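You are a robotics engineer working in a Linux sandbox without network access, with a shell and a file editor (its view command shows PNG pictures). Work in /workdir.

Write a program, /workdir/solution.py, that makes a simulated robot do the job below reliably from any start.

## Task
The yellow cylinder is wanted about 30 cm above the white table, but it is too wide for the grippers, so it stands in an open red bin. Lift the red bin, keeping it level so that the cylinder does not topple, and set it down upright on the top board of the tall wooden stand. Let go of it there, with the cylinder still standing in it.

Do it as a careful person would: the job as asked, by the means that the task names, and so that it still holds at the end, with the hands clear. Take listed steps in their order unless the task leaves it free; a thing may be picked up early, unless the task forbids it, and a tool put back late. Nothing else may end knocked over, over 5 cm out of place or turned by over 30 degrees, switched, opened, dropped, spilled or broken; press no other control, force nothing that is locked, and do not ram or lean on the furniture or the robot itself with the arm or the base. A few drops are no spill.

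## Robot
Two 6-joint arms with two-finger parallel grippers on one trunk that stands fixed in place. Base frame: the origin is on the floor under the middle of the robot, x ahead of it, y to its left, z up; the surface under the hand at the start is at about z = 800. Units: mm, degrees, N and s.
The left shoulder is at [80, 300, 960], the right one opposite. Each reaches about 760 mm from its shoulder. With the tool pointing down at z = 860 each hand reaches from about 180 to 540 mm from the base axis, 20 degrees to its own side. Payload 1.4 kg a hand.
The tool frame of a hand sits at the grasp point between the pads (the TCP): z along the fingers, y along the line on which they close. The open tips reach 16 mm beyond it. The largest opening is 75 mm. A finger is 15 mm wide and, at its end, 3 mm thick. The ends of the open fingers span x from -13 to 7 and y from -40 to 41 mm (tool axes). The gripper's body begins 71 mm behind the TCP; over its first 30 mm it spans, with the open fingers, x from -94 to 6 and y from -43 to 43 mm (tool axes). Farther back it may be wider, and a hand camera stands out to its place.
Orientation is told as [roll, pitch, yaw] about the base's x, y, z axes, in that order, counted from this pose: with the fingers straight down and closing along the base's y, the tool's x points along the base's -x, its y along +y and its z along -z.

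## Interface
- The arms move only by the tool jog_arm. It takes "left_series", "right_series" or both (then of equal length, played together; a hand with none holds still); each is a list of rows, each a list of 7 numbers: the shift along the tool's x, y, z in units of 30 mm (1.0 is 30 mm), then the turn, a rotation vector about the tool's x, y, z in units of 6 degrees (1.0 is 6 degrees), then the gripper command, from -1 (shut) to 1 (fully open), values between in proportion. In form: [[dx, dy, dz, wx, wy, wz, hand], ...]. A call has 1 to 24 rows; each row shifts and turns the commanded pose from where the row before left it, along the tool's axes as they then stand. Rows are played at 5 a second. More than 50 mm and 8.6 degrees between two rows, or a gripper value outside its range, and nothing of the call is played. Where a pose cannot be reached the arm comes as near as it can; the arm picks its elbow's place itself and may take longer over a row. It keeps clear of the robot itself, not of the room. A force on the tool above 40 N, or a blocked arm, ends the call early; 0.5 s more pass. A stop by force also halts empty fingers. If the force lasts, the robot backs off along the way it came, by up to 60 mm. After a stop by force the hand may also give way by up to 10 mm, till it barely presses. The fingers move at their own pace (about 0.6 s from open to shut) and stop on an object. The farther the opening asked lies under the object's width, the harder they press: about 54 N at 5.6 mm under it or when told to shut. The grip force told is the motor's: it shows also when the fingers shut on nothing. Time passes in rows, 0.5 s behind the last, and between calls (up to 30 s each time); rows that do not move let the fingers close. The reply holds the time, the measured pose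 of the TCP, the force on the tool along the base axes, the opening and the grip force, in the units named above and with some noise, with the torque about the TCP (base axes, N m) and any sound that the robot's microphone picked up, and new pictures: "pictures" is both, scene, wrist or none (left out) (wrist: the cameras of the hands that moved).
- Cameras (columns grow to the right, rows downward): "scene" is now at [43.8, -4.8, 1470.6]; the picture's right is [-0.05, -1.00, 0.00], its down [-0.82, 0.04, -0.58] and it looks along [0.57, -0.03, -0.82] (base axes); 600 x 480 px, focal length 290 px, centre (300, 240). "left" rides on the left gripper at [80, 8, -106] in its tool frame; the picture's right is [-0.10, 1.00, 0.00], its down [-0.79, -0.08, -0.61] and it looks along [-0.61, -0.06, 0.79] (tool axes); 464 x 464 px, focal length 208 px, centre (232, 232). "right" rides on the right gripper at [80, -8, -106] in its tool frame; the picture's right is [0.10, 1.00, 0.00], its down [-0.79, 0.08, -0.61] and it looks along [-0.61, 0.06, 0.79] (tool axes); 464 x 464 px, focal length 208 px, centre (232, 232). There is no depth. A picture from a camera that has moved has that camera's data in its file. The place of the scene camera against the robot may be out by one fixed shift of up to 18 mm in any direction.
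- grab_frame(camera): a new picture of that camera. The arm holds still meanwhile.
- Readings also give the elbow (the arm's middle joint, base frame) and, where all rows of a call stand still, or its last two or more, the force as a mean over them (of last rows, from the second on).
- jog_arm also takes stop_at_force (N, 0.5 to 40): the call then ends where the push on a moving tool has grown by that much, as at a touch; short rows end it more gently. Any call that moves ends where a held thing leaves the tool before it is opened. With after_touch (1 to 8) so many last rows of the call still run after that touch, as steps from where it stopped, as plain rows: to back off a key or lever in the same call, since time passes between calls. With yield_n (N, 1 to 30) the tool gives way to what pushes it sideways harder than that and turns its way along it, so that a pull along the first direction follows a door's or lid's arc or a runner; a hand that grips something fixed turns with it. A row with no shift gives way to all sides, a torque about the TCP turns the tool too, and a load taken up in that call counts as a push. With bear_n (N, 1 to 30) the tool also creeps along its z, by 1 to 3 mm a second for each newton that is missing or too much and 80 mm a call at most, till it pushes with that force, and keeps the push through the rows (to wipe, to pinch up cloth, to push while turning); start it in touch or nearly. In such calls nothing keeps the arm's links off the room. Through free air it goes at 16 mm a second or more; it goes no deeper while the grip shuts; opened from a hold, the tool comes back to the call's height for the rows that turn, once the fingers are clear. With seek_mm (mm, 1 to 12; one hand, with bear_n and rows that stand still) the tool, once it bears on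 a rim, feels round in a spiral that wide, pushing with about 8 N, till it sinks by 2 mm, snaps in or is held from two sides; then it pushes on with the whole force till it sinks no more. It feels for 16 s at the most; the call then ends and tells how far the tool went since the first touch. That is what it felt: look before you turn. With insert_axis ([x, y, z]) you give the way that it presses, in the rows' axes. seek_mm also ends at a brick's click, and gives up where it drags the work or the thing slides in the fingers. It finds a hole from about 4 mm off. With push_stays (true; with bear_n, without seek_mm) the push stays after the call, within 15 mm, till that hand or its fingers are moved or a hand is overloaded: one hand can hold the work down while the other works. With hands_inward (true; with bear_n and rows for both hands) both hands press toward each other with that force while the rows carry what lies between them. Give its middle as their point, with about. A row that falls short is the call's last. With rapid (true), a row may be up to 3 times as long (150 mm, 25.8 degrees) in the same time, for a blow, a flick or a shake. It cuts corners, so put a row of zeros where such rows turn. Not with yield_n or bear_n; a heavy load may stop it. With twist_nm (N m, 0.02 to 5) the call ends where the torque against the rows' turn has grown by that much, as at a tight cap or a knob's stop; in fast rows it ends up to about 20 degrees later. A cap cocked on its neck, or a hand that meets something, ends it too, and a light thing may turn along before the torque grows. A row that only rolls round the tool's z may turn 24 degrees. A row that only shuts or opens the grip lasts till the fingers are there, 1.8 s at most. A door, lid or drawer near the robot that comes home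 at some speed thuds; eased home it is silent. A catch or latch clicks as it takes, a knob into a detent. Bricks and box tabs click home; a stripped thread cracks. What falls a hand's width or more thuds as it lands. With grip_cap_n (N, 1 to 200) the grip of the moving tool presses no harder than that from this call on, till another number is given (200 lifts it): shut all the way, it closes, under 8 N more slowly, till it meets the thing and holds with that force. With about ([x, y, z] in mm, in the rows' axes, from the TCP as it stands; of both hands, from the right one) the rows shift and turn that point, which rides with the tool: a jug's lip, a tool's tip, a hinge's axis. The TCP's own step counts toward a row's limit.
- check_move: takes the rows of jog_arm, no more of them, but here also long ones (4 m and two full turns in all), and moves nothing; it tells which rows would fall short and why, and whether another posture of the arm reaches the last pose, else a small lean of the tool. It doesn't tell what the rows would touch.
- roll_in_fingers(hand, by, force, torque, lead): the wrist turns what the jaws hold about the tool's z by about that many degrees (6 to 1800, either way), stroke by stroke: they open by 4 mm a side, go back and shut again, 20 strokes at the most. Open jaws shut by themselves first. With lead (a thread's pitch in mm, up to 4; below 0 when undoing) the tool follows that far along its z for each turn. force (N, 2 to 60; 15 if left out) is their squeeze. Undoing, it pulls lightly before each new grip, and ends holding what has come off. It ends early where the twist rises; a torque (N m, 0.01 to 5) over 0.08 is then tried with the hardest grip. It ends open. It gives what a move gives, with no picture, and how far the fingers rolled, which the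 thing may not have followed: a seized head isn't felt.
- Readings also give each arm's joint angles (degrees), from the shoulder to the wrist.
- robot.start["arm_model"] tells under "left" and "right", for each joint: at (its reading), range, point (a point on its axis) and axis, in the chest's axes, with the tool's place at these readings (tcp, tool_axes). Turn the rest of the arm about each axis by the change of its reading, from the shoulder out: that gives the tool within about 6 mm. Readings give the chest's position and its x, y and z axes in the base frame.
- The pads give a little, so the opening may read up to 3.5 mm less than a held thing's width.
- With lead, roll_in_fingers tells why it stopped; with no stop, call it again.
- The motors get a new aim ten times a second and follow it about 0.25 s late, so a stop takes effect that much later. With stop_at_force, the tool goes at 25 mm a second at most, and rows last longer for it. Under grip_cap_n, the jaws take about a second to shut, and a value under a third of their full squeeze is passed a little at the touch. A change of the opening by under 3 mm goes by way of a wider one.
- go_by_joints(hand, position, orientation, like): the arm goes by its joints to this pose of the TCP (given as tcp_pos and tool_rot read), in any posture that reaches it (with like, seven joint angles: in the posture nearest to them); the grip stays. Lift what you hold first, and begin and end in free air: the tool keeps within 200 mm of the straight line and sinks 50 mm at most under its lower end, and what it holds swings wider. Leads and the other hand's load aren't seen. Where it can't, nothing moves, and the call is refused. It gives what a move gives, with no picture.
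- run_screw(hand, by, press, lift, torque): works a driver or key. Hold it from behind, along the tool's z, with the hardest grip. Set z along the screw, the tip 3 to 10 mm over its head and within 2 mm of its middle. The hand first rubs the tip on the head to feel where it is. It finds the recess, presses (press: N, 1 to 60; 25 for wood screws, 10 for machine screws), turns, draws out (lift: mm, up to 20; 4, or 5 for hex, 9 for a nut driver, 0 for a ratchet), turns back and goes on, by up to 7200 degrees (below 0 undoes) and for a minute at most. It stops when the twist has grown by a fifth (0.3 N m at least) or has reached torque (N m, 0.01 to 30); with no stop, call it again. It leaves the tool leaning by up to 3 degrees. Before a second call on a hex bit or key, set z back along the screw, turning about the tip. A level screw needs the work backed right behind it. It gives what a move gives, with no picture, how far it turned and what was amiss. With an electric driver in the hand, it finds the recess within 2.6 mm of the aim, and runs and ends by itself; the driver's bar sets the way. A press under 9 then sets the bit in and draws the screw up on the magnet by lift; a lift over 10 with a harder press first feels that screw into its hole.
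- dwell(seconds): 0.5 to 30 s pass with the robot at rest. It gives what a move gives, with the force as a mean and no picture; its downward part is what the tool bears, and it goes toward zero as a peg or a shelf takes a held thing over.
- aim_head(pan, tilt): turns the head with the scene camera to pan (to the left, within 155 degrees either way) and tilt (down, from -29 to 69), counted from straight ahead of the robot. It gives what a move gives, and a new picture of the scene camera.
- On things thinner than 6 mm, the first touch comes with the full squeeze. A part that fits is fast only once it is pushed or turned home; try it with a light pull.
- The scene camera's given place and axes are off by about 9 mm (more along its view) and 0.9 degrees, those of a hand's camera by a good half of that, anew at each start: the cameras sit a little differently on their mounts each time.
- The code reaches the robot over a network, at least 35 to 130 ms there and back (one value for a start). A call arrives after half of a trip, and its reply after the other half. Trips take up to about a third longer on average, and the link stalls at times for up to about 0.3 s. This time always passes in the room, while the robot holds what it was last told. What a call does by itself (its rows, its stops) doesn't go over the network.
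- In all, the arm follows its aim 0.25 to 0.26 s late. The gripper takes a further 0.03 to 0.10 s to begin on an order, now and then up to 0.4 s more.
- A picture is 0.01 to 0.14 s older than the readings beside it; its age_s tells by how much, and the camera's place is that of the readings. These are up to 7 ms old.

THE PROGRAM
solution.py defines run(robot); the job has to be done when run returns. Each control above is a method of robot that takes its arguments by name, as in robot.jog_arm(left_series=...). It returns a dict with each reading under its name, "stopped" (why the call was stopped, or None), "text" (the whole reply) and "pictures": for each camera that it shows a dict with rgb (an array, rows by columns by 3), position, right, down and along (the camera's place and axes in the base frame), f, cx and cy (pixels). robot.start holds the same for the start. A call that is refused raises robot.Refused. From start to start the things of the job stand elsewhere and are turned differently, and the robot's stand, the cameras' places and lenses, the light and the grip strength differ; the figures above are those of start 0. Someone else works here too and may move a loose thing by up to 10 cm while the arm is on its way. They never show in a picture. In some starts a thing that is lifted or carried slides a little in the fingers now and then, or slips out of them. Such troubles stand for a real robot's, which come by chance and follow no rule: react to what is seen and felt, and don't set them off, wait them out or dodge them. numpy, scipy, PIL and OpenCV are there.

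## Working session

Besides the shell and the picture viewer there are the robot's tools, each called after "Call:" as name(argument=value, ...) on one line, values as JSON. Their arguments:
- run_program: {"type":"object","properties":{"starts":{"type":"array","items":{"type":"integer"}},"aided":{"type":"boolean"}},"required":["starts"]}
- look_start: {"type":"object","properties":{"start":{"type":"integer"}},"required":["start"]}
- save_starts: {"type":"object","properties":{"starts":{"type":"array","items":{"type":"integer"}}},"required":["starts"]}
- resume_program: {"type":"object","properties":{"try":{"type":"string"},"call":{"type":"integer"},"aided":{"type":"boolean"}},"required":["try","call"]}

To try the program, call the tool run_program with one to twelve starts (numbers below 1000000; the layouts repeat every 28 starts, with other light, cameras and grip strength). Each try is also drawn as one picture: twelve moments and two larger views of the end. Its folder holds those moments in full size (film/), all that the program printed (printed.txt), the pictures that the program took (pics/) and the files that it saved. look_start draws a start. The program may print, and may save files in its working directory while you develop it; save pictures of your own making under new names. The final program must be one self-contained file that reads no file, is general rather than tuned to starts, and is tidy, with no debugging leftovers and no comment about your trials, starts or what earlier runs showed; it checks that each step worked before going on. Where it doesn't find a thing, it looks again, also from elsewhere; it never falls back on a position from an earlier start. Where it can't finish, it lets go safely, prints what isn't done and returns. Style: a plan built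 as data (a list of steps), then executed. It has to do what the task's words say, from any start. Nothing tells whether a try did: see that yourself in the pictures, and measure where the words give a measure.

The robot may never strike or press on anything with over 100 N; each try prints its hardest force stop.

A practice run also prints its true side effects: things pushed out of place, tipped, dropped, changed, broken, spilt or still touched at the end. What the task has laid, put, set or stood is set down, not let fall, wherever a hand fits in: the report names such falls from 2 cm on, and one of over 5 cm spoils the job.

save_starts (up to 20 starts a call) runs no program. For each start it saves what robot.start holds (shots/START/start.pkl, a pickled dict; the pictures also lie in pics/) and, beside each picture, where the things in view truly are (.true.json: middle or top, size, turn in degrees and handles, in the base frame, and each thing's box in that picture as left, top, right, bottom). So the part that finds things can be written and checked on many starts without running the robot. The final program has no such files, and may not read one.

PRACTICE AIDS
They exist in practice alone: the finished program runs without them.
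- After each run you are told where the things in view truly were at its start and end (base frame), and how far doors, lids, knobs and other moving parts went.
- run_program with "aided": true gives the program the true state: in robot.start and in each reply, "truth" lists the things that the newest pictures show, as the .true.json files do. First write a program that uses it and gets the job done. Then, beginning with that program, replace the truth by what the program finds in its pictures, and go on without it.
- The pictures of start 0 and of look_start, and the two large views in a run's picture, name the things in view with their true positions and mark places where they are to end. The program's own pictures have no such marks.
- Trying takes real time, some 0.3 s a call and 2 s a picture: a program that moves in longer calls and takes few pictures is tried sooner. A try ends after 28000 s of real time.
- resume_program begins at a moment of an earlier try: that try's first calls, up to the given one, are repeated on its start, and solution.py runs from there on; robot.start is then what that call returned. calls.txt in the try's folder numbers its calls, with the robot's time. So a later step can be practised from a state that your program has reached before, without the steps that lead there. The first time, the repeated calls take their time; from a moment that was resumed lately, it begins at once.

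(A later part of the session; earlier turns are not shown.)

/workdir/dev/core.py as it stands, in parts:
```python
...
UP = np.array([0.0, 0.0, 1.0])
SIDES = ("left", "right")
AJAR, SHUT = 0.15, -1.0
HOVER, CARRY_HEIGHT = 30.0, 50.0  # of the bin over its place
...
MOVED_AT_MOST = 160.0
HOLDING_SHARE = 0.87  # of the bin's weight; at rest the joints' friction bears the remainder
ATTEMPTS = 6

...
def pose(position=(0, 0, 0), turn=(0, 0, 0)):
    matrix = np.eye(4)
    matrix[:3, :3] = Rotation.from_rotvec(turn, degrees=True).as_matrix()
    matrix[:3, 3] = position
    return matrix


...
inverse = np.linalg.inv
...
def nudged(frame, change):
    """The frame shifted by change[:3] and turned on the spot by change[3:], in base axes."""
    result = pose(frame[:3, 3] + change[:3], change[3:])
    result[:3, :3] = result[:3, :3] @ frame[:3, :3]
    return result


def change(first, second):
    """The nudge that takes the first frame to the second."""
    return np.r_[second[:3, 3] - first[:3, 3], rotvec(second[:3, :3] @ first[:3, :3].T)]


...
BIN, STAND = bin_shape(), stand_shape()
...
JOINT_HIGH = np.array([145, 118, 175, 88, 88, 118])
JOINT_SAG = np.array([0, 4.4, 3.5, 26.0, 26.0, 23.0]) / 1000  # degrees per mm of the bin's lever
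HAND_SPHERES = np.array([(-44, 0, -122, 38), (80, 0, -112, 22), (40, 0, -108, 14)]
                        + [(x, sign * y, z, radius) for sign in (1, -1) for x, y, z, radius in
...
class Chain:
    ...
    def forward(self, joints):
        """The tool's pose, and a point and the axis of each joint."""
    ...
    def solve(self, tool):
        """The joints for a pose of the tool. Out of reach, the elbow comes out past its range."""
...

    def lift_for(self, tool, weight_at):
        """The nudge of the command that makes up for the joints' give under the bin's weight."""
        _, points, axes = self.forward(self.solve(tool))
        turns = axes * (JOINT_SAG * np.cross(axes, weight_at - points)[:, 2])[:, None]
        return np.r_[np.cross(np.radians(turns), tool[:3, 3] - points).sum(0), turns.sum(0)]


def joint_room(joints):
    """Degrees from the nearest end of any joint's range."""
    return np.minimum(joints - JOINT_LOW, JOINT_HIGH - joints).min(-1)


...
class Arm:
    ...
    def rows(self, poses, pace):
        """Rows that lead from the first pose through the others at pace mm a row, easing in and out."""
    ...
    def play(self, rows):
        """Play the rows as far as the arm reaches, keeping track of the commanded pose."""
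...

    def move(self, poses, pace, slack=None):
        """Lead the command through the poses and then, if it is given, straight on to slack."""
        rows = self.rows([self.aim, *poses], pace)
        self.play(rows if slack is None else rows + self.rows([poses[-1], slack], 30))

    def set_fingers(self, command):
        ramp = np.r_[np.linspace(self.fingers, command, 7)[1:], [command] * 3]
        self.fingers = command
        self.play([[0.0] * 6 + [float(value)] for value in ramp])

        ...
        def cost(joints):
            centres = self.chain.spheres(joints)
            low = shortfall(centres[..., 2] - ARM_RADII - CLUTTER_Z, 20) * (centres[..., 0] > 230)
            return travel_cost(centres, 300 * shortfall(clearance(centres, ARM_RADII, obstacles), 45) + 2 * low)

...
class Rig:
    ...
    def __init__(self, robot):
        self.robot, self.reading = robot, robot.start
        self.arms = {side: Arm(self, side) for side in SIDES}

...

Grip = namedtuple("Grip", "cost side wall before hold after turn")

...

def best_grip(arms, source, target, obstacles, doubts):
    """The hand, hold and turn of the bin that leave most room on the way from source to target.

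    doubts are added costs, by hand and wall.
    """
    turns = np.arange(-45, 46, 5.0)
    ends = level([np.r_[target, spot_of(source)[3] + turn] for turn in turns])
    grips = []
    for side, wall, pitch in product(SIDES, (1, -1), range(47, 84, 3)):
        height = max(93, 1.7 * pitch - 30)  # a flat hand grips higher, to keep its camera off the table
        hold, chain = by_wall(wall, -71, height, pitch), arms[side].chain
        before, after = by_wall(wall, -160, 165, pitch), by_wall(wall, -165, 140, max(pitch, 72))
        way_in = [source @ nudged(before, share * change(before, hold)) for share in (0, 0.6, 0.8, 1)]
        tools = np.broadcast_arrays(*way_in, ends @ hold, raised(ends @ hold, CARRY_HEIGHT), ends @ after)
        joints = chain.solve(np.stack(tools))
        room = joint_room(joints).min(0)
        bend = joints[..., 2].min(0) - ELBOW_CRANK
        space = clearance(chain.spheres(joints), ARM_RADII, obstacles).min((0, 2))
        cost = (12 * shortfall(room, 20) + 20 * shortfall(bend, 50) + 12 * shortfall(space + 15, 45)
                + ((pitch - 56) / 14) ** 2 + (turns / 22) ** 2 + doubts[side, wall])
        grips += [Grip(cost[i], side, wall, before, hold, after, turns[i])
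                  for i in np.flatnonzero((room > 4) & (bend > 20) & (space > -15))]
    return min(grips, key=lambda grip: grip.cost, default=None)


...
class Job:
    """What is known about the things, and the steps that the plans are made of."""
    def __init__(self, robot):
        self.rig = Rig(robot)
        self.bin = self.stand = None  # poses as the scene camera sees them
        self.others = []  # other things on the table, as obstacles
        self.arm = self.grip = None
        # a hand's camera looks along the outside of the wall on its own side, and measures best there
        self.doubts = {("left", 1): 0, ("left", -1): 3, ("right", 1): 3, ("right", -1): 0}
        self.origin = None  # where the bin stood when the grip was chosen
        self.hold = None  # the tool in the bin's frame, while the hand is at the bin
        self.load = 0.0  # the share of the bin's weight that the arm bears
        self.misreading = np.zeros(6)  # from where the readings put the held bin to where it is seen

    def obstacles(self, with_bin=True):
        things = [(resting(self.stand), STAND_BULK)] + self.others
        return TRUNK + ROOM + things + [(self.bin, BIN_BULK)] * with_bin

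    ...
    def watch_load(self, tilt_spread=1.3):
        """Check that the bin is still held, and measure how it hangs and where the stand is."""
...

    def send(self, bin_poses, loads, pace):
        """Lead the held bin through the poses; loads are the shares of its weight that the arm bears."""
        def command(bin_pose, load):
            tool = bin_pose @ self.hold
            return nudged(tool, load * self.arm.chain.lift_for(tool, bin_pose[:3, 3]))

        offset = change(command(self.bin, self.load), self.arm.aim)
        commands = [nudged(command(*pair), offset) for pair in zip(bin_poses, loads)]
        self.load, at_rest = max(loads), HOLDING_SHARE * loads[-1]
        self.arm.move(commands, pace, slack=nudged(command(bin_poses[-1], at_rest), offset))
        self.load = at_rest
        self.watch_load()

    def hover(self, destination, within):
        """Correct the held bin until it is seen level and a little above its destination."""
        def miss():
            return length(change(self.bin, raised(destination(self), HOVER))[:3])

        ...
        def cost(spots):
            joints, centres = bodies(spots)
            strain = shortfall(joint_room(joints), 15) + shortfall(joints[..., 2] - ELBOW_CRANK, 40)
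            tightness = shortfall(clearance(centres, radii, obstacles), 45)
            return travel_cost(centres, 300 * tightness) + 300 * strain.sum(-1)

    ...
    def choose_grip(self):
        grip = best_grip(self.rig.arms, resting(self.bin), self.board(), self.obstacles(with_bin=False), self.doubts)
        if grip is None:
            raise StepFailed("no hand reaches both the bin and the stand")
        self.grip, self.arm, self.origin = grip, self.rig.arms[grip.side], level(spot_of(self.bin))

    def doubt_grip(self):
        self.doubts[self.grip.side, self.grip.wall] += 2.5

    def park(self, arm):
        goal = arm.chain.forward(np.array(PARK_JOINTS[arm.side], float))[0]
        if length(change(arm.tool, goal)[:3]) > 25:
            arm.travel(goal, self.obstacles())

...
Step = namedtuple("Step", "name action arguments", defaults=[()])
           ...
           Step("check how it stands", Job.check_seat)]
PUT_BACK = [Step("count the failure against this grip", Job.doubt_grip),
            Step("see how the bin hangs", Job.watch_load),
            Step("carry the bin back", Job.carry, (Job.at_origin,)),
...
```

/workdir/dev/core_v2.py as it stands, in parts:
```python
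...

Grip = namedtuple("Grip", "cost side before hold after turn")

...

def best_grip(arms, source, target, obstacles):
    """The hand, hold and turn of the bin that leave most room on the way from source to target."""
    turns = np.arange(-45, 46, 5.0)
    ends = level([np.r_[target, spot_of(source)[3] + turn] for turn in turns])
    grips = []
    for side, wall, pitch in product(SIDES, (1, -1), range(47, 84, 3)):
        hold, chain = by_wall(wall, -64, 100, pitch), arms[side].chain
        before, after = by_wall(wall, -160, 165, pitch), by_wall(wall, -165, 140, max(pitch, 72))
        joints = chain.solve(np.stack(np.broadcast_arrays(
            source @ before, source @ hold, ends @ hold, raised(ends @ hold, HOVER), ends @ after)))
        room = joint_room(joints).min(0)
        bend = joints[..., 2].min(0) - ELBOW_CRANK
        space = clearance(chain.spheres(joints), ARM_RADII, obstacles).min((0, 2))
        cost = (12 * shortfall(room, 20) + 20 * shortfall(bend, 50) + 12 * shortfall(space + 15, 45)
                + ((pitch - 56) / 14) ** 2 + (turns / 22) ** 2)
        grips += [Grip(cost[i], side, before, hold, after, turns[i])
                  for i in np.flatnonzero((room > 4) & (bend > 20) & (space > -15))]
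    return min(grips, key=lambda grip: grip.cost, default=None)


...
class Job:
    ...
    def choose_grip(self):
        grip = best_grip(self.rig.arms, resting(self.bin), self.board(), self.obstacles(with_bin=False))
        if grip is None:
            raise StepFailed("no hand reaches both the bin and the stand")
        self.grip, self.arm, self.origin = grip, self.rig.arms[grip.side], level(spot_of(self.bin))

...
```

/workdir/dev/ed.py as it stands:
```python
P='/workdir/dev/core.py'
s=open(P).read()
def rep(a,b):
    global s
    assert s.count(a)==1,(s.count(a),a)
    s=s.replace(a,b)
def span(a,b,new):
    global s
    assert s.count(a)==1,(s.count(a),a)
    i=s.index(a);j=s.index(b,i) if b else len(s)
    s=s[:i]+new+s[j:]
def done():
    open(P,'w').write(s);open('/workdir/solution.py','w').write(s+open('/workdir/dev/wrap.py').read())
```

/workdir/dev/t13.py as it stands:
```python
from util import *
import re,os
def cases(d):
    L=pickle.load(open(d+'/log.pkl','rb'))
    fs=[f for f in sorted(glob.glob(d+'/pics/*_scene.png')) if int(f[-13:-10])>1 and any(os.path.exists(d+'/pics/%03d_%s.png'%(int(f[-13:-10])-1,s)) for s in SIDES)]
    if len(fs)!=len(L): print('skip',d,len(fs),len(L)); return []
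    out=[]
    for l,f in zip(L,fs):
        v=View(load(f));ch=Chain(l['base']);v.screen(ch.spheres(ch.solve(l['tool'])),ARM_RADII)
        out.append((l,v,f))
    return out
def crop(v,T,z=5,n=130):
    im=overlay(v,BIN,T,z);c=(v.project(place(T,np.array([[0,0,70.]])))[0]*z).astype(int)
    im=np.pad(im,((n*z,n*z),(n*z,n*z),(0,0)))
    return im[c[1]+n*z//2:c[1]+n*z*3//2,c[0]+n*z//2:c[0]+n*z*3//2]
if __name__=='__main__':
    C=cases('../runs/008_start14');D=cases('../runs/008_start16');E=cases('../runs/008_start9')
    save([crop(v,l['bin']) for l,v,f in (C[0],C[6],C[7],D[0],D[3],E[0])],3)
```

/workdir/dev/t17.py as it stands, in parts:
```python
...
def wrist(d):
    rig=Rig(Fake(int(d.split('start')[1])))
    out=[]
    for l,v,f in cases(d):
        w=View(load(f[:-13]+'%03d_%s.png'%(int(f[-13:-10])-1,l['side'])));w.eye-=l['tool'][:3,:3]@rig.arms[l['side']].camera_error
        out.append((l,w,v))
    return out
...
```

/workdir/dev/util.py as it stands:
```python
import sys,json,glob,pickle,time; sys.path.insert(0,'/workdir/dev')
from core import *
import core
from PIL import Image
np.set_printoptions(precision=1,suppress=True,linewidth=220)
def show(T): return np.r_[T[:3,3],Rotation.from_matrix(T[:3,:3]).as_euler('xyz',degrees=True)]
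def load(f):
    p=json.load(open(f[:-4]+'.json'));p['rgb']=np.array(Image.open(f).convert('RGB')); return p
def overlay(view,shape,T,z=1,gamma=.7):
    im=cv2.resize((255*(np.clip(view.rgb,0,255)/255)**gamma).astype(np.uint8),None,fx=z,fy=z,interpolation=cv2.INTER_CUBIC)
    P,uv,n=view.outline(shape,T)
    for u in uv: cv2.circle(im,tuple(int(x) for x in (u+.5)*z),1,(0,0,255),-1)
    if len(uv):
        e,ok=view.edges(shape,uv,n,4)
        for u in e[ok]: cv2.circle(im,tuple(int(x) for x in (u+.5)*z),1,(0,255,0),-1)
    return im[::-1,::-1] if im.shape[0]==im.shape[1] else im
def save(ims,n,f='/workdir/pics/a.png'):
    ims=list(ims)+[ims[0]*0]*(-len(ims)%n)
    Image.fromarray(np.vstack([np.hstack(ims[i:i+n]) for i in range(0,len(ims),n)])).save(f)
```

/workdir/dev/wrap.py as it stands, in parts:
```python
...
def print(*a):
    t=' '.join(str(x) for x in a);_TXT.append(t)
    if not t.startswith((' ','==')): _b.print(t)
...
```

```bash
cd /workdir/dev; ls ../runs/018_start25/pics | tr '\n' ' ' | cut -c1-3000 | sed 's/[0-9]*_[a-z]*.json//g'; echo; grep -n -A9 'mv #133' ../runs/018_start25/log.txt | cut -c1-150;  grep -n -A9 'mv #139' ../runs/018_start25/log.txt | cut -c1-150; cat t17.py; cat t9.py
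```

```text
 000_left.png  000_right.png  000_scene.png  001_scene.png  006_scene.png  007_right.png  009_right.png  011_right.png  014_right.png  016_right.png  018_right.png  021_right.png  022_scene.png  024_right.png  025_scene.png  027_right.png  028_scene.png  030_right.png  031_scene.png  034_right.png  035_scene.png  037_right.png  038_scene.png  040_right.png  041_scene.png  043_right.png  044_scene.png  046_right.png  047_scene.png  049_right.png  050_scene.png  052_right.png  053_scene.png  056_right.png  057_scene.png  059_right.png  060_scene.png  063_right.png  064_scene.png  066_right.png  067_scene.png  069_right.png  070_scene.png  072_right.png  073_scene.png  075_right.png  076_scene.png  078_right.png  079_scene.png  081_right.png  082_scene.png  087_scene.png  090_scene.png  091_scene.png  094_scene.png  095_right.png  097_right.png  099_right.png  101_right.png  104_right.png  106_right.png  108_right.png  112_scene.png  115_scene.png  116_scene.png  118_scene.png  119_right.png  121_right.png  123_right.png  125_right.png  127_right.png  130_right.png  132_right.png  134_right.png  136_right.png  138_right.png  139_scene.png  141_right.png  142_scene.png  144_right.png  145_scene.png  147_right.png  148_scene.png  150_right.png  151_scene.png  153_right.png  154_scene.png  156_right.png  157_scene.png  159_right.png  160_scene.png  162_right.png  163_scene.png  165_right.png  166_scene.png  168_right.png  169_scene.png  171_right.png  172_scene.png  174_right.png  175_scene.png  177_right.png  178_scene.png  

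343:   mv #133 t 214.5 right aim [ 522.6   74.7 1082.7    5.1  -84.2    2.2] err [ -6.5   6.4 -46.2  -3.4   5.4   1.3] F [3.0, 4.9, -4.0] gap 2.9 54.1
344-     fit wrist red [  76.2  -78.1   89.6    3.3 -105.8    0.3] 0.52
345-   hold True [-69.9  73.1  98.5   0.6 -74.3   3.3]
346-     fit scene red [590.6   3.  921.5   0.2  -1.6   0.4] 0.61
347-     fit scene wood [ 619.4 -308.2  795.9   -0.4    0.5    0.2] 0.64
348-     fit scene wood [ 617.6 -308.   796.5   -0.5    0.8   -0.1] 0.62
349-   LOAD bin [590.6   3.  921.5   0.2  -1.6   0.4] misread [ -2.1  -7.2 -19.9  -1.3   2.6   0.7] TRUE [('parts', [589.0, 8.0, 987.0], 1.0, 4, [914.
350-   EXTRA call 136 218.4 {'stops so far': 2}
351-   mv #136 t 218.4 right aim [ 526.8   26.4 1173.7    4.7  -83.2    2.5] err [ -2.3   9.5 -46.   -3.1   5.9   1.1] F [3.3, 3.4, -3.1] gap 2.9 53.8
352-     fit wrist red [  67.8  -74.9   83.6    2.2 -110.     2.2] 0.56
359:   mv #139 t 222.6 right aim [ 536.5  -40.5 1270.8    1.2  -80.     6.2] err [ -5.4   4.9 -34.9  -1.8   6.3   1. ] F [-4.7, -3.6, -10.5] gap 2.9 5
360-     fit wrist red [  67.2  -75.1   83.6    2.3 -110.1    2.3] 0.57
361-   hold True [-59.3  74.4  90.   -1.4 -69.9   2.9]
362-     fit scene red [ 587.5 -104.2 1138.     0.6   -0.8    5.2] 0.35
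363-     fit scene wood [ 616.1 -307.2  797.8   -0.1    0.1    0.3] 0.54
364-     fit scene wood [ 617.  -308.   796.8   -0.5    0.8    0. ] 0.53
365-   LOAD bin [ 587.5 -104.2 1138.     0.6   -0.8    5.2] misread [-13.5  -1.7  -9.5  -1.4   2.6   1. ] TRUE [('parts', [596.0, -102.0, 1172.0], 4.0
366-   EXTRA call 142 226.5 {'stops so far': 2}
367-   mv #142 t 226.5 right aim [ 561.7 -124.3 1281.6   -0.6  -80.5    6.6] err [  1.3   6.  -41.3  -0.8   7.3   0.8] F [-5.3, -2.0, -11.0] gap 2.9 5
368-     fit wrist red [  67.8  -74.6   83.     2.3 -110.1    2.2] 0.58
from t13 import *
class Fake:
    def __init__(s,i): s.start=pickle.load(open(f'/workdir/shots/{i}/start.pkl','rb'))
def wrist(d):
    rig=Rig(Fake(int(d.split('start')[1])))
    out=[]
    for l,v,f in cases(d):
        w=View(load(f[:-13]+'%03d_%s.png'%(int(f[-13:-10])-1,l['side'])));w.eye-=l['tool'][:3,:3]@rig.arms[l['side']].camera_error
        out.append((l,w,v))
    return out
if __name__=='__main__':
    C=wrist('../runs/017_start22')
    save([overlay(w,BIN,l['tool']@inverse(l['hold']),1.4) for l,w,v in (C[0],C[4],C[8])],3)
from util import *
class Fake:
    def __init__(s,i): s.start=pickle.load(open(f'/workdir/shots/{i}/start.pkl','rb'))
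job=Job(Fake(2))
L=[(450,91),(477,130),(339,130),(500,368),(549,80),(450,-98),(500,57),(489,180),(450,228),(500,235),(570,80),(550,216),(450,-49),(450,332),(407,130),(550,5),(450,212),(550,119),(525,130),(500,96),(450,236),(550,4),(500,-38),(500,345),(550,30),(550,2),(379,180)]
def g(x,y,db=(0,0),ds=(0,0)):
    job.bin=level([x+db[0],y+db[1],800,0]);job.stand=level([x+70+ds[0],y-300+ds[1],800,0]);job.others=[(level([x+50,y+270,800,0]),[[(-35,-35,0),(35,35,145)]])]
    r=best_grip(job.rig.arms,job.bin,job.board(),job.obstacles(False))
    return '   ----    ' if r is None else '%s%s%d%+03d:%-4.0f'%(r.side[0],'+' if r.hold[1,3]>0 else '-',-show(r.hold@FINGERS_DOWN)[4].round(),r.turn,r.cost)
D=[(100*np.cos(a),100*np.sin(a)) for a in np.radians(range(0,360,45))]
for i,(x,y) in enumerate(L):
    print('%2d'%i,g(x,y),'|',*[g(x,y,db=d) for d in D],'|',*[g(x,y,ds=d) for d in D],sep='')
```

```bash
cd /workdir/dev; sed -i 's/job.obstacles(False))/job.obstacles(False),job.doubts)/' t9.py; python t9.py | cut -c1-190; cat > t22.py <<'E'
from t17 import *
C=wrist('../runs/018_start25')
print(len(C))
save([overlay(w,BIN,l['tool']@inverse(l['hold']),1.4) for l,w,v in (C[4],C[21],C[22])],3)
E
python t22.py
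```

```text
 0r-62+00:0   |r-62+00:0   r-62+00:0   r-62+00:0   r-56-05:5   r-56-05:9   r-56-05:5   r-62+00:0   r-62+00:0   |r-71-05:1   r-71+00:1   r-65+00:0   r-59+00:0   r-59+00:0   r-59+00:0   r-62-0
 1r-65+00:0   |r-65+00:0   r-65+00:0   r-65+00:0   r-62+00:3   r-59+00:7   r-62+00:3   r-65+00:0   r-65+00:0   |r-74-05:2   r-74+00:2   r-68+05:1   r-62+00:0   r-59+00:0   r-59+00:0   r-65+0
 2r-53+10:11  |r-59+05:0   r-59+05:1   r-53+00:14     ----       ----       ----    r-53+10:10  r-59+05:1   |r-56+00:13  r-56+10:13  r-53+20:12  l+56-35:12  l+62-40:20     ----    r-53-05:11
 3l+71-05:1   |l+71-05:1   l+71-05:1   l+71-05:1   l+71-05:1   l+68-05:4   l+65-05:8   l+68-05:3   l+71-05:1   |l+80-05:9   l+74+00:3   l+68+00:1   l+62+00:0   l+62-05:0   l+68-10:1   l+74-1
 4r-71-05:1   |r-71-05:1   r-71-05:1   r-71-05:1   r-71-05:1   r-71-05:1   r-71-05:1   r-71-05:1   r-71-05:1   |r-83-10:7   r-83+00:5   r-74+00:2   r-65+00:1   r-62+00:0   r-65+00:0   r-71-1
 5r-62-15:1   |r-65-05:1   r-65-05:1   r-65-05:1   r-56-20:6   r-56-20:7   r+56+00:8   r-59-20:2   r-65-05:1   |r-68-20:4   r-65-15:2   r-62-05:0   r-59+00:0   r-59-10:0   r-62-20:1   r-65-3
 6r-65-05:1   |r-65-05:1   r-65-05:1   r-65-05:1   r-65-05:1   r-62-05:4   r-65-05:1   r-65-05:1   r-65-05:1   |r-77-05:3   r-74+00:2   r-68+00:1   r-62+00:0   r-59+00:0   r-62+00:0   r-68-0
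 7r-68+00:1   |r-68+00:1   r-71+00:2   r-74+00:2   r-65+00:3   r-65+00:8   r-65+00:3   r-68+00:1   r-68+00:1   |r-77+00:4   r-77+05:4   r-71+10:2   r-65+05:0   r-59+00:0   r-59+00:0   r-65+0
 8r-65+05:1   |r-65+05:1   l+71-15:4   l+71-15:7      ----    r-59+10:16  r-59+10:8   r-65+05:1   r-65+05:1   |r-74+05:3   r-74+10:4   r-71+10:2   r-65+10:1   r-59+05:0   r-59+00:0   r-62+00
 9r-71+05:1   |r-74+00:2   l+77-15:5   l+77-15:7   r-80+00:12  r-68+05:8   r-68+05:3   r-71+05:1   r-71+05:1   |r-83+05:7   r-83+10:7   r-77+10:3   r-68+10:1   r-62+05:0   r-62+00:0   r-68+0
10r-74-05:2   |r-74-05:2   r-74-05:2   r-74-05:2   r-74-05:2   r-74-05:2   r-74-05:2   r-74-05:2   r-74-05:2   |   ----    r-83-05:8   r-77+00:3   r-68+00:1   r-62-05:0   r-65-05:1   r-74-10
11r-74+05:2   |r-77+00:3      ----       ----    r-74+00:3   r-74+05:3   r-74+05:2   r-74+05:2   r-74+05:2   |   ----       ----    r-83+10:5   r-71+10:2   r-65+05:1   r-65+00:0   r-71+00:1 
12r-62-10:0   |r-62-10:0   r-62-10:0   r-62-10:0   r-56-15:5   r-56-15:5   r-56-15:6   r-59-15:1   r-62-10:0   |r-71-10:2   r-68-05:1   r-62+00:0   r-59+00:0   r-59-05:0   r-62-05:0   r-68-1
13l+65-10:2   |l+68-05:1   l+68-05:1   l+68-05:1   l+65-10:2   l+62-10:15  r-71+00:15  r-71+10:2   l+68-05:1   |l+74-10:10  l+68-05:4   l+62+00:1   l+59-05:0   l+62-05:1   l+65-15:2   l+71-1
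14r-59+00:1   |r-59+00:0   r-59+00:0   r-59+00:1   r-53+05:14     ----    r-56+05:12  r-59+00:1   r-59+00:0   |r-65+00:4   r-65+05:4   r-59+10:2   r-56+15:1   r-59+10:1   r-59+00:1   r-56-05
15r-71-05:1   |r-71-05:1   r-71-05:1   r-71-05:1   r-71-05:1   r-71-05:1   r-71-05:1   r-71-05:1   r-71-05:1   |r-83-15:7   r-80-05:4   r-71-05:1   r-65+00:0   r-62-05:0   r-65-10:1   r-74-1
16r-65+05:1   |r-65+05:1   r-74+00:3   r-80+00:9      ----    r-59+05:14  r-59+05:8   r-65+05:1   r-65+05:1   |r-74+05:3   r-74+10:3   r-71+10:1   r-65+05:0   r-59+05:0   r-59+00:0   r-62+00
17r-71+00:1   |r-71+00:1   r-71+00:1   r-71+00:1   r-71+00:1   r-71+00:2   r-71+00:1   r-71+00:1   r-71+00:1   |r-83-05:9   r-83+00:6   r-74+05:2   r-68+00:1   r-62+00:0   r-65+00:0   r-71-0
18r-68+00:1   |r-68+00:1   r-68+00:1   r-68+00:1   r-68+00:1   r-68+00:3   r-68+00:1   r-68+00:1   r-68+00:1   |r-83-05:5   r-83+00:5   r-74+05:2   r-65+05:1   r-62+00:0   r-62+00:0   r-68-0
19r-65-05:1   |r-65-05:1   r-65-05:1   r-65-05:1   r-65-05:1   r-62-05:5   r-65-05:1   r-65-05:1   r-65-05:1   |r-77-05:3   r-77+00:3   r-68+05:1   r-62+00:0   r-59+00:0   r-59-05:0   r-65-0
20r-68+00:1   |r-65+05:1   l+71-15:3   l+71-15:6      ----    r-59+10:17  r-62+10:9   r-68+00:1   r-68+00:1   |r-74+05:3   r-74+10:4   r-71+10:2   r-65+10:1   r-62+05:0   r-59+00:0   r-62+00
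21r-71-05:1   |r-71-05:1   r-71-05:1   r-71-05:1   r-71-05:1   r-71-05:1   r-71-05:1   r-71-05:1   r-71-05:1   |r-83-15:7   r-80-05:4   r-71-05:1   r-65+00:0   r-62-05:0   r-65-10:1   r-74-1
22r-68-05:1   |r-68-05:1   r-68-05:1   r-68-05:1   r-65-10:1   r-62-15:5   r-62-15:2   r-65-10:1   r-68-05:1   |r-77-15:3   r-74-05:2   r-65-05:1   r-59-05:0   r-59-05:0   r-65-05:1   r-71-1
23l+71-05:2   |l+71-05:2   l+71-05:2   l+71-05:2   l+71-05:2   l+65-10:11  r-74+15:7   r-77+10:4   l+71-05:2   |l+80-05:12  l+74+00:4   l+68+00:1   l+62+00:0   l+65-05:0   l+68-10:2   l+74-1
24r-71-05:1   |r-71-05:1   r-71-05:1   r-71-05:1   r-71-05:1   r-71-05:1   r-71-05:1   r-71-05:1   r-71-05:1   |r-83-10:7   r-83-05:5   r-71+00:2   r-65+00:0   r-62+00:0   r-65-05:1   r-71-1
25r-71-05:1   |r-71-05:1   r-71-05:1   r-71-05:1   r-71-05:1   r-71-05:1   r-71-05:1   r-71-05:1   r-71-05:1   |r-83-15:7   r-80-05:4   r-71-05:1   r-65+00:0   r-62-05:0   r-65-10:1   r-74-1
26r-56+10:3   |r-59+00:0   r-65+00:1      ----       ----       ----       ----    r-56+10:3   r-59+00:0   |r-62+05:9   r-62+10:9   r-59+15:6   r-56+20:4   r-56+20:4   r-56+05:4   r-56+00:3 
skip ../runs/018_start25 34 32
0Traceback (most recent call last):
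  File "/workdir/dev/t22.py", line 4, in <module>
    save([overlay(w,BIN,l['tool']@inverse(l['hold']),1.4) for l,w,v in (C[4],C[21],C[22])],3)
                                                                        ~^^^
IndexError: list index out of range
```

View /workdir/pics/a.png

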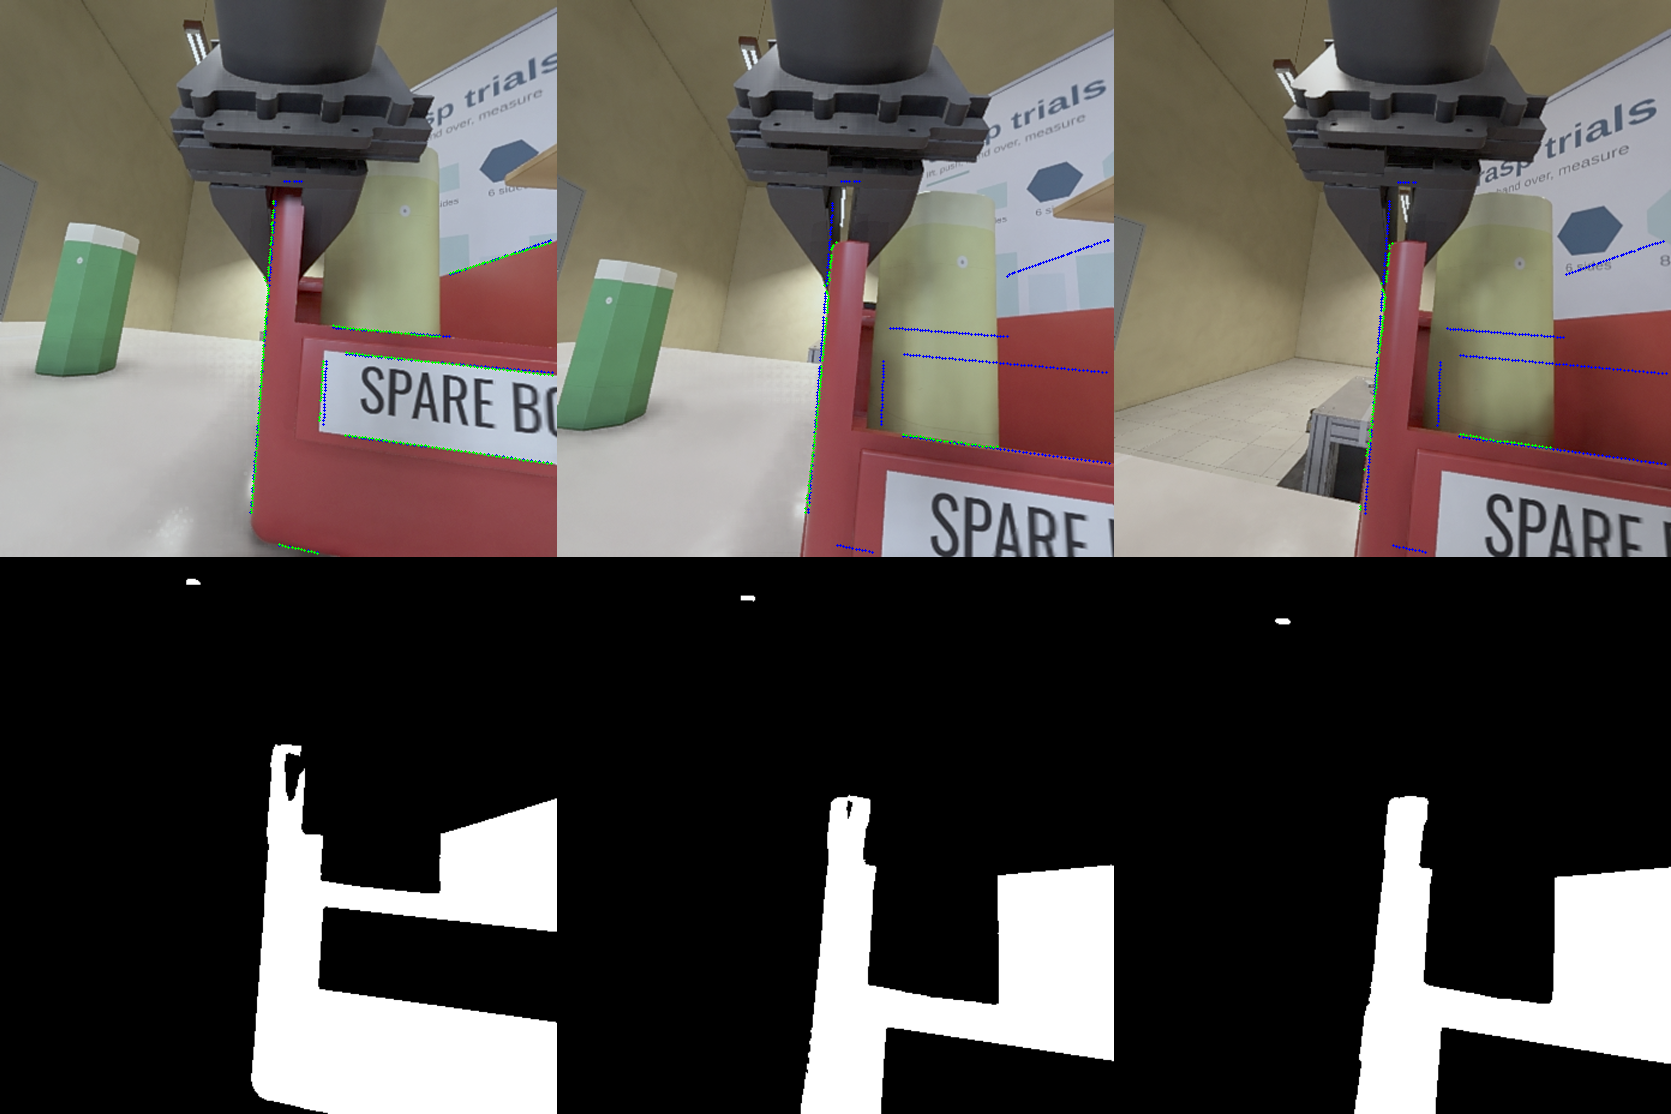

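```bash
cd /workdir/dev; cp core.py core_v3.py; python - <<'E'
from ed import *
rep('''HOLDING_SHARE = 0.87  # of the bin's weight; at rest the joints' friction bears the remainder
''','')
rep('''SIDES = ("left", "right")
''','''WALLS = {"left": 1, "right": -1}  # each hand takes the bin's wall on its own side
''')
rep("for side in SIDES}","for side in WALLS}")
rep('''JOINT_SAG = np.array([0, 4.4, 3.5, 26.0, 26.0, 23.0]) / 1000  # degrees per mm of the bin's lever
''','''JOINT_SAG = np.array([0, 4.2, 3.5, 25.0, 26.0, 23.0]) / 1000  # degrees per mm of the bin's lever
JOINT_LAG = np.array([0.15, 0.45, 0.35, 0.45, 0.3, 0.25])  # degrees that friction holds a joint back
LOADED_LAG = 1.5 * JOINT_LAG
''')
span('''    def lift_for(self''','''

def joint_room''','''    def levers(self, tool, weight_at):
        """Each joint's lever for lifting a weight at this point."""
        _, points, axes = self.forward(self.solve(tool))
        return np.cross(axes, weight_at - points)[:, 2]

    def turned(self, tool, angles):
        """The tool's pose after small turns of the joints."""
        _, points, axes = self.forward(self.solve(tool))
        turns = axes * angles[:, None]
        return nudged(tool, np.r_[np.cross(np.radians(turns), tool[:3, 3] - points).sum(0), turns.sum(0)])
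''')
span('''    def move(self, poses, pace, slack=None):''','''    def set_fingers''','''    def move(self, poses, pace, lag=JOINT_LAG, rest=None):
        """Lead the command through the poses, each joint ahead by its lag, and end at rest or the last pose."""
        motions = np.diff(self.chain.solve(np.array([self.aim, *poses])), axis=0)
        led = [self.chain.turned(tool, lag * np.tanh(8 * motion)) for tool, motion in zip(poses, motions)]
        self.play(self.rows([self.aim, *led], pace) + self.rows([led[-1], poses[-1] if rest is None else rest], 30))

''')
rep('''"cost side wall before hold after turn"''','''"cost side before hold after turn"''')
span('''def best_grip(''','''    turns = np.arange''','''def best_grip(arms, source, target, obstacles):
    """The hand, hold and turn of the bin that leave most room on the way from source to target."""
''')
rep("for side, wall, pitch in product(SIDES, (1, -1), range(47, 84, 3)):","for (side, wall), pitch in product(WALLS.items(), range(47, 84, 3)):")
rep(" + (turns / 22) ** 2 + doubts[side, wall])"," + (turns / 22) ** 2)")
rep("Grip(cost[i], side, wall, before","Grip(cost[i], side, before")
span("        # a hand's camera looks along the outside","        self.origin = None","")
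rep("self.obstacles(with_bin=False), self.doubts)","self.obstacles(with_bin=False))")
span("    def doubt_grip(self):","    def park(self","")
rep('''Step("count the failure against this grip", Job.doubt_grip),
            ''','')
span('''    def send(self''','''        self.watch_load()

    def hover''','''    def send(self, bin_poses, loads, pace):
        """Lead the held bin through the poses; loads are the shares of its weight that the arm bears.

        The command makes up for the joints' sag. At rest it lies lower, for friction bears a part.
        """
        def command(bin_pose, load, at_rest=False):
            tool = bin_pose @ self.hold
            levers = self.arm.chain.levers(tool, bin_pose[:3, 3])
            relief = at_rest * LOADED_LAG * np.tanh(levers / 40)
            return self.arm.chain.turned(tool, load * (JOINT_SAG * levers - relief))

        offset = change(command(self.bin, self.load, at_rest=True), self.arm.aim)
        commands = [nudged(command(*pair), offset) for pair in zip(bin_poses, loads)]
        self.load = max(loads)
        self.arm.move(commands, pace, LOADED_LAG, nudged(command(bin_poses[-1], loads[-1], at_rest=True), offset))
        self.load = loads[-1]
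''')
done()
E
sed -i 's/,job.doubts//' t9.py; cd ..; python -c "import solution"; grep -n "SIDES\|doubt\|lift_for" solution.py
```

```text
(no output)
```

Call:
run_program(starts=[25,11], aided=true)

```text
start 25: the program ran to its end; ended at 388 s after 214 calls; force stops 0; side effects: yellow cylinder tipped; yellow cylinder was pushed out of place; picture: runs/021_start25/film.png
truly, at the start (base frame, mm): parts bin middle [550.0, 2.0, 862.0], turned -90.0 degrees; top of the tall wooden stand top [620.0, -298.0, 1100.0], turned -90.0 degrees; green octagonal prism middle [600.0, 272.0, 870.0], turned -90.0 degrees; tall wooden stand middle [620.0, -298.0, 950.0], turned -90.0 degrees; yellow cylinder middle [550.0, 2.0, 900.0], turned -90.0 degrees; upper clamp knob middle [439.0, -645.0, 1109.0], turned to 0.0 degrees (shut 0.0, open 180.0)
truly, at the end (base frame, mm): parts bin middle [609.0, -290.0, 1162.0], turned -91.0 degrees; upper clamp knob middle [439.0, -645.0, 1109.0], turned to 0.0 degrees (shut 0.0, open 180.0); tall wooden stand middle [620.0, -298.0, 950.0], turned -90.0 degrees; yellow cylinder middle [616.0, -309.0, 1145.0], turned -92.0 degrees
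truly, parts that move: upper clamp knob turns from 0 (shut) to 180 (open) degrees: 0 at the start, 0 to 0 on the way, 0 at the end; camera swivel turns from -75 (shut) to 30 (open) degrees: -0 at the start, -0 to -0 on the way, -0 at the end; depth camera turns from 0 (shut) to 35 (open) degrees: 20 at the start, 20 to 20 on the way, 20 at the end
GRIP right [-73. -71.] -5.0 1.3
Could not carry the bin over the board: the right arm stopped in row 13 (right hand): the held thing left the tool; the commanded pose is now the measured one.
GRIP right [-73. -71.] -5.0 1.3
Could not carry the bin over the board: the bin has slid down to the fingertips.
GRIP right [-73. -71.] -5.0 1.3
Could not carry the bin over the board: the right arm stopped in row 13 (right hand): the arm was blocked; the commanded pose is now the measured one.
GRIP right [-73. -71.] -5.0 1.4
Could not carry the bin over the board: the bin has slid down to the fingertips.
Could not carry the bin back: the bin is not in the fingers.
GRIP right [-73. -71.] -15.0 1.8
Could not check the result: the bin and the stand are not both seen.
Not done: the bin is not known to stand on the top board with the cylinder upright in it.
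tilts [1, 3, 1, 1, 3, 4, 0, 1, 0, 0, 1, 5, 2, 0, 0, 1, 2, 1, 0, 0, 1, 5, 3, 3, 2, 1, 1, 2, 1, 0, 2, 1, 1, 1, 1, 1] pitch [71, 71, 71, 71, 75, 75, 75, 76, 75, 76, 72, 77, 77, 77, 77, 77, 80, 81, 80, 81, 71, 71, 76, 76, 76, 76, 71, 72, 72, 72, 74, 74, 74, 74, 74, 74] gz [92, 93, 93, 92, 118, 118, 118, 118, 118, 118, 94, 105, 105, 106, 106, 106, 108, 109, 108, 108, 96, 96, 131, 131, 131, 131, 93, 93, 93, 93, 95, 95, 94, 95, 94, 95] grip 54.4

start 11: the program ran to its end; ended at 538 s after 309 calls; force stops 0; side effects: none; picture: runs/021_start11/film.png
truly, at the start (base frame, mm): parts bin middle [550.0, 216.0, 862.0], turned -90.0 degrees; top of the tall wooden stand top [620.0, -84.0, 1100.0], turned -90.0 degrees; yellow cylinder middle [550.0, 216.0, 900.0], turned -90.0 degrees; green octagonal prism middle [600.0, 486.0, 870.0], turned -90.0 degrees; tall wooden stand middle [620.0, -84.0, 950.0], turned -90.0 degrees
truly, at the end (base frame, mm): parts bin middle [533.0, 262.0, 862.0], turned -88.0 degrees; top of the tall wooden stand top [620.0, -84.0, 1100.0], turned -90.0 degrees; upper clamp knob middle [439.0, -645.0, 1109.0], turned to 0.0 degrees (shut 0.0, open 180.0)
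truly, parts that move: upper clamp knob turns from 0 (shut) to 180 (open) degrees: 0 at the start, 0 to 0 on the way, 0 at the end
GRIP right [-73. -77.] 5.0 3.4
Could not lift the bin and level it: the right arm stopped in row 18 (right hand): the arm was blocked; the commanded pose is now the measured one.
GRIP right [-73. -77.] 5.0 3.4
Could not carry the bin over the board: the right arm stopped in row 14 (right hand): the arm was blocked; the commanded pose is now the measured one.
GRIP right [-73. -77.] 0.0 4.0
Could not lift the bin and level it: the right arm stopped in row 19 (right hand): the arm was blocked; the commanded pose is now the measured one.
GRIP right [-73. -80.] 0.0 3.4
Could not carry the bin over the board: the right arm stopped in row 14 (right hand): the arm was blocked; the commanded pose is now the measured one.
GRIP right [-73. -83.] 0.0 9.0
Could not lift the bin and level it: the right arm stopped in row 19 (right hand): the arm was blocked; the commanded pose is now the measured one.
GRIP right [-73. -77.] 0.0 3.4
Could not lift the bin and level it: the right arm stopped in row 18 (right hand): the held thing left the tool; the commanded pose is now the measured one.
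Not done: the bin is not known to stand on the top board with the cylinder upright in it.
tilts [1, 5, 0, 0, 1, 1, 1, 2, 3, 0, 4, 1, 1, 1, 1, 1, 1, 1, 3, 0, 1, 6, 0, 1, 1, 2, 0, 1, 0, 4, 0, 0, 0, 1, 1, 4, 1, 1, 7, 2, 0, 2, 1, 3, 1] pitch [78, 77, 77, 77, 77, 77, 77, 77, 77, 78, 82, 82, 83, 84, 84, 83, 84, 83, 87, 87, 77, 77, 77, 77, 81, 81, 81, 81, 81, 89, 89, 89, 89, 90, 89, 92, 92, 84, 83, 83, 83, 83, 83, 83, 78] gz [102, 102, 103, 102, 102, 102, 102, 99, 99, 99, 100, 101, 101, 101, 101, 101, 102, 101, 103, 103, 104, 104, 104, 103, 109, 109, 109, 109, 108, 112, 112, 112, 111, 112, 112, 117, 117, 110, 109, 109, 110, 109, 109, 110, 102] grip 52.8
```

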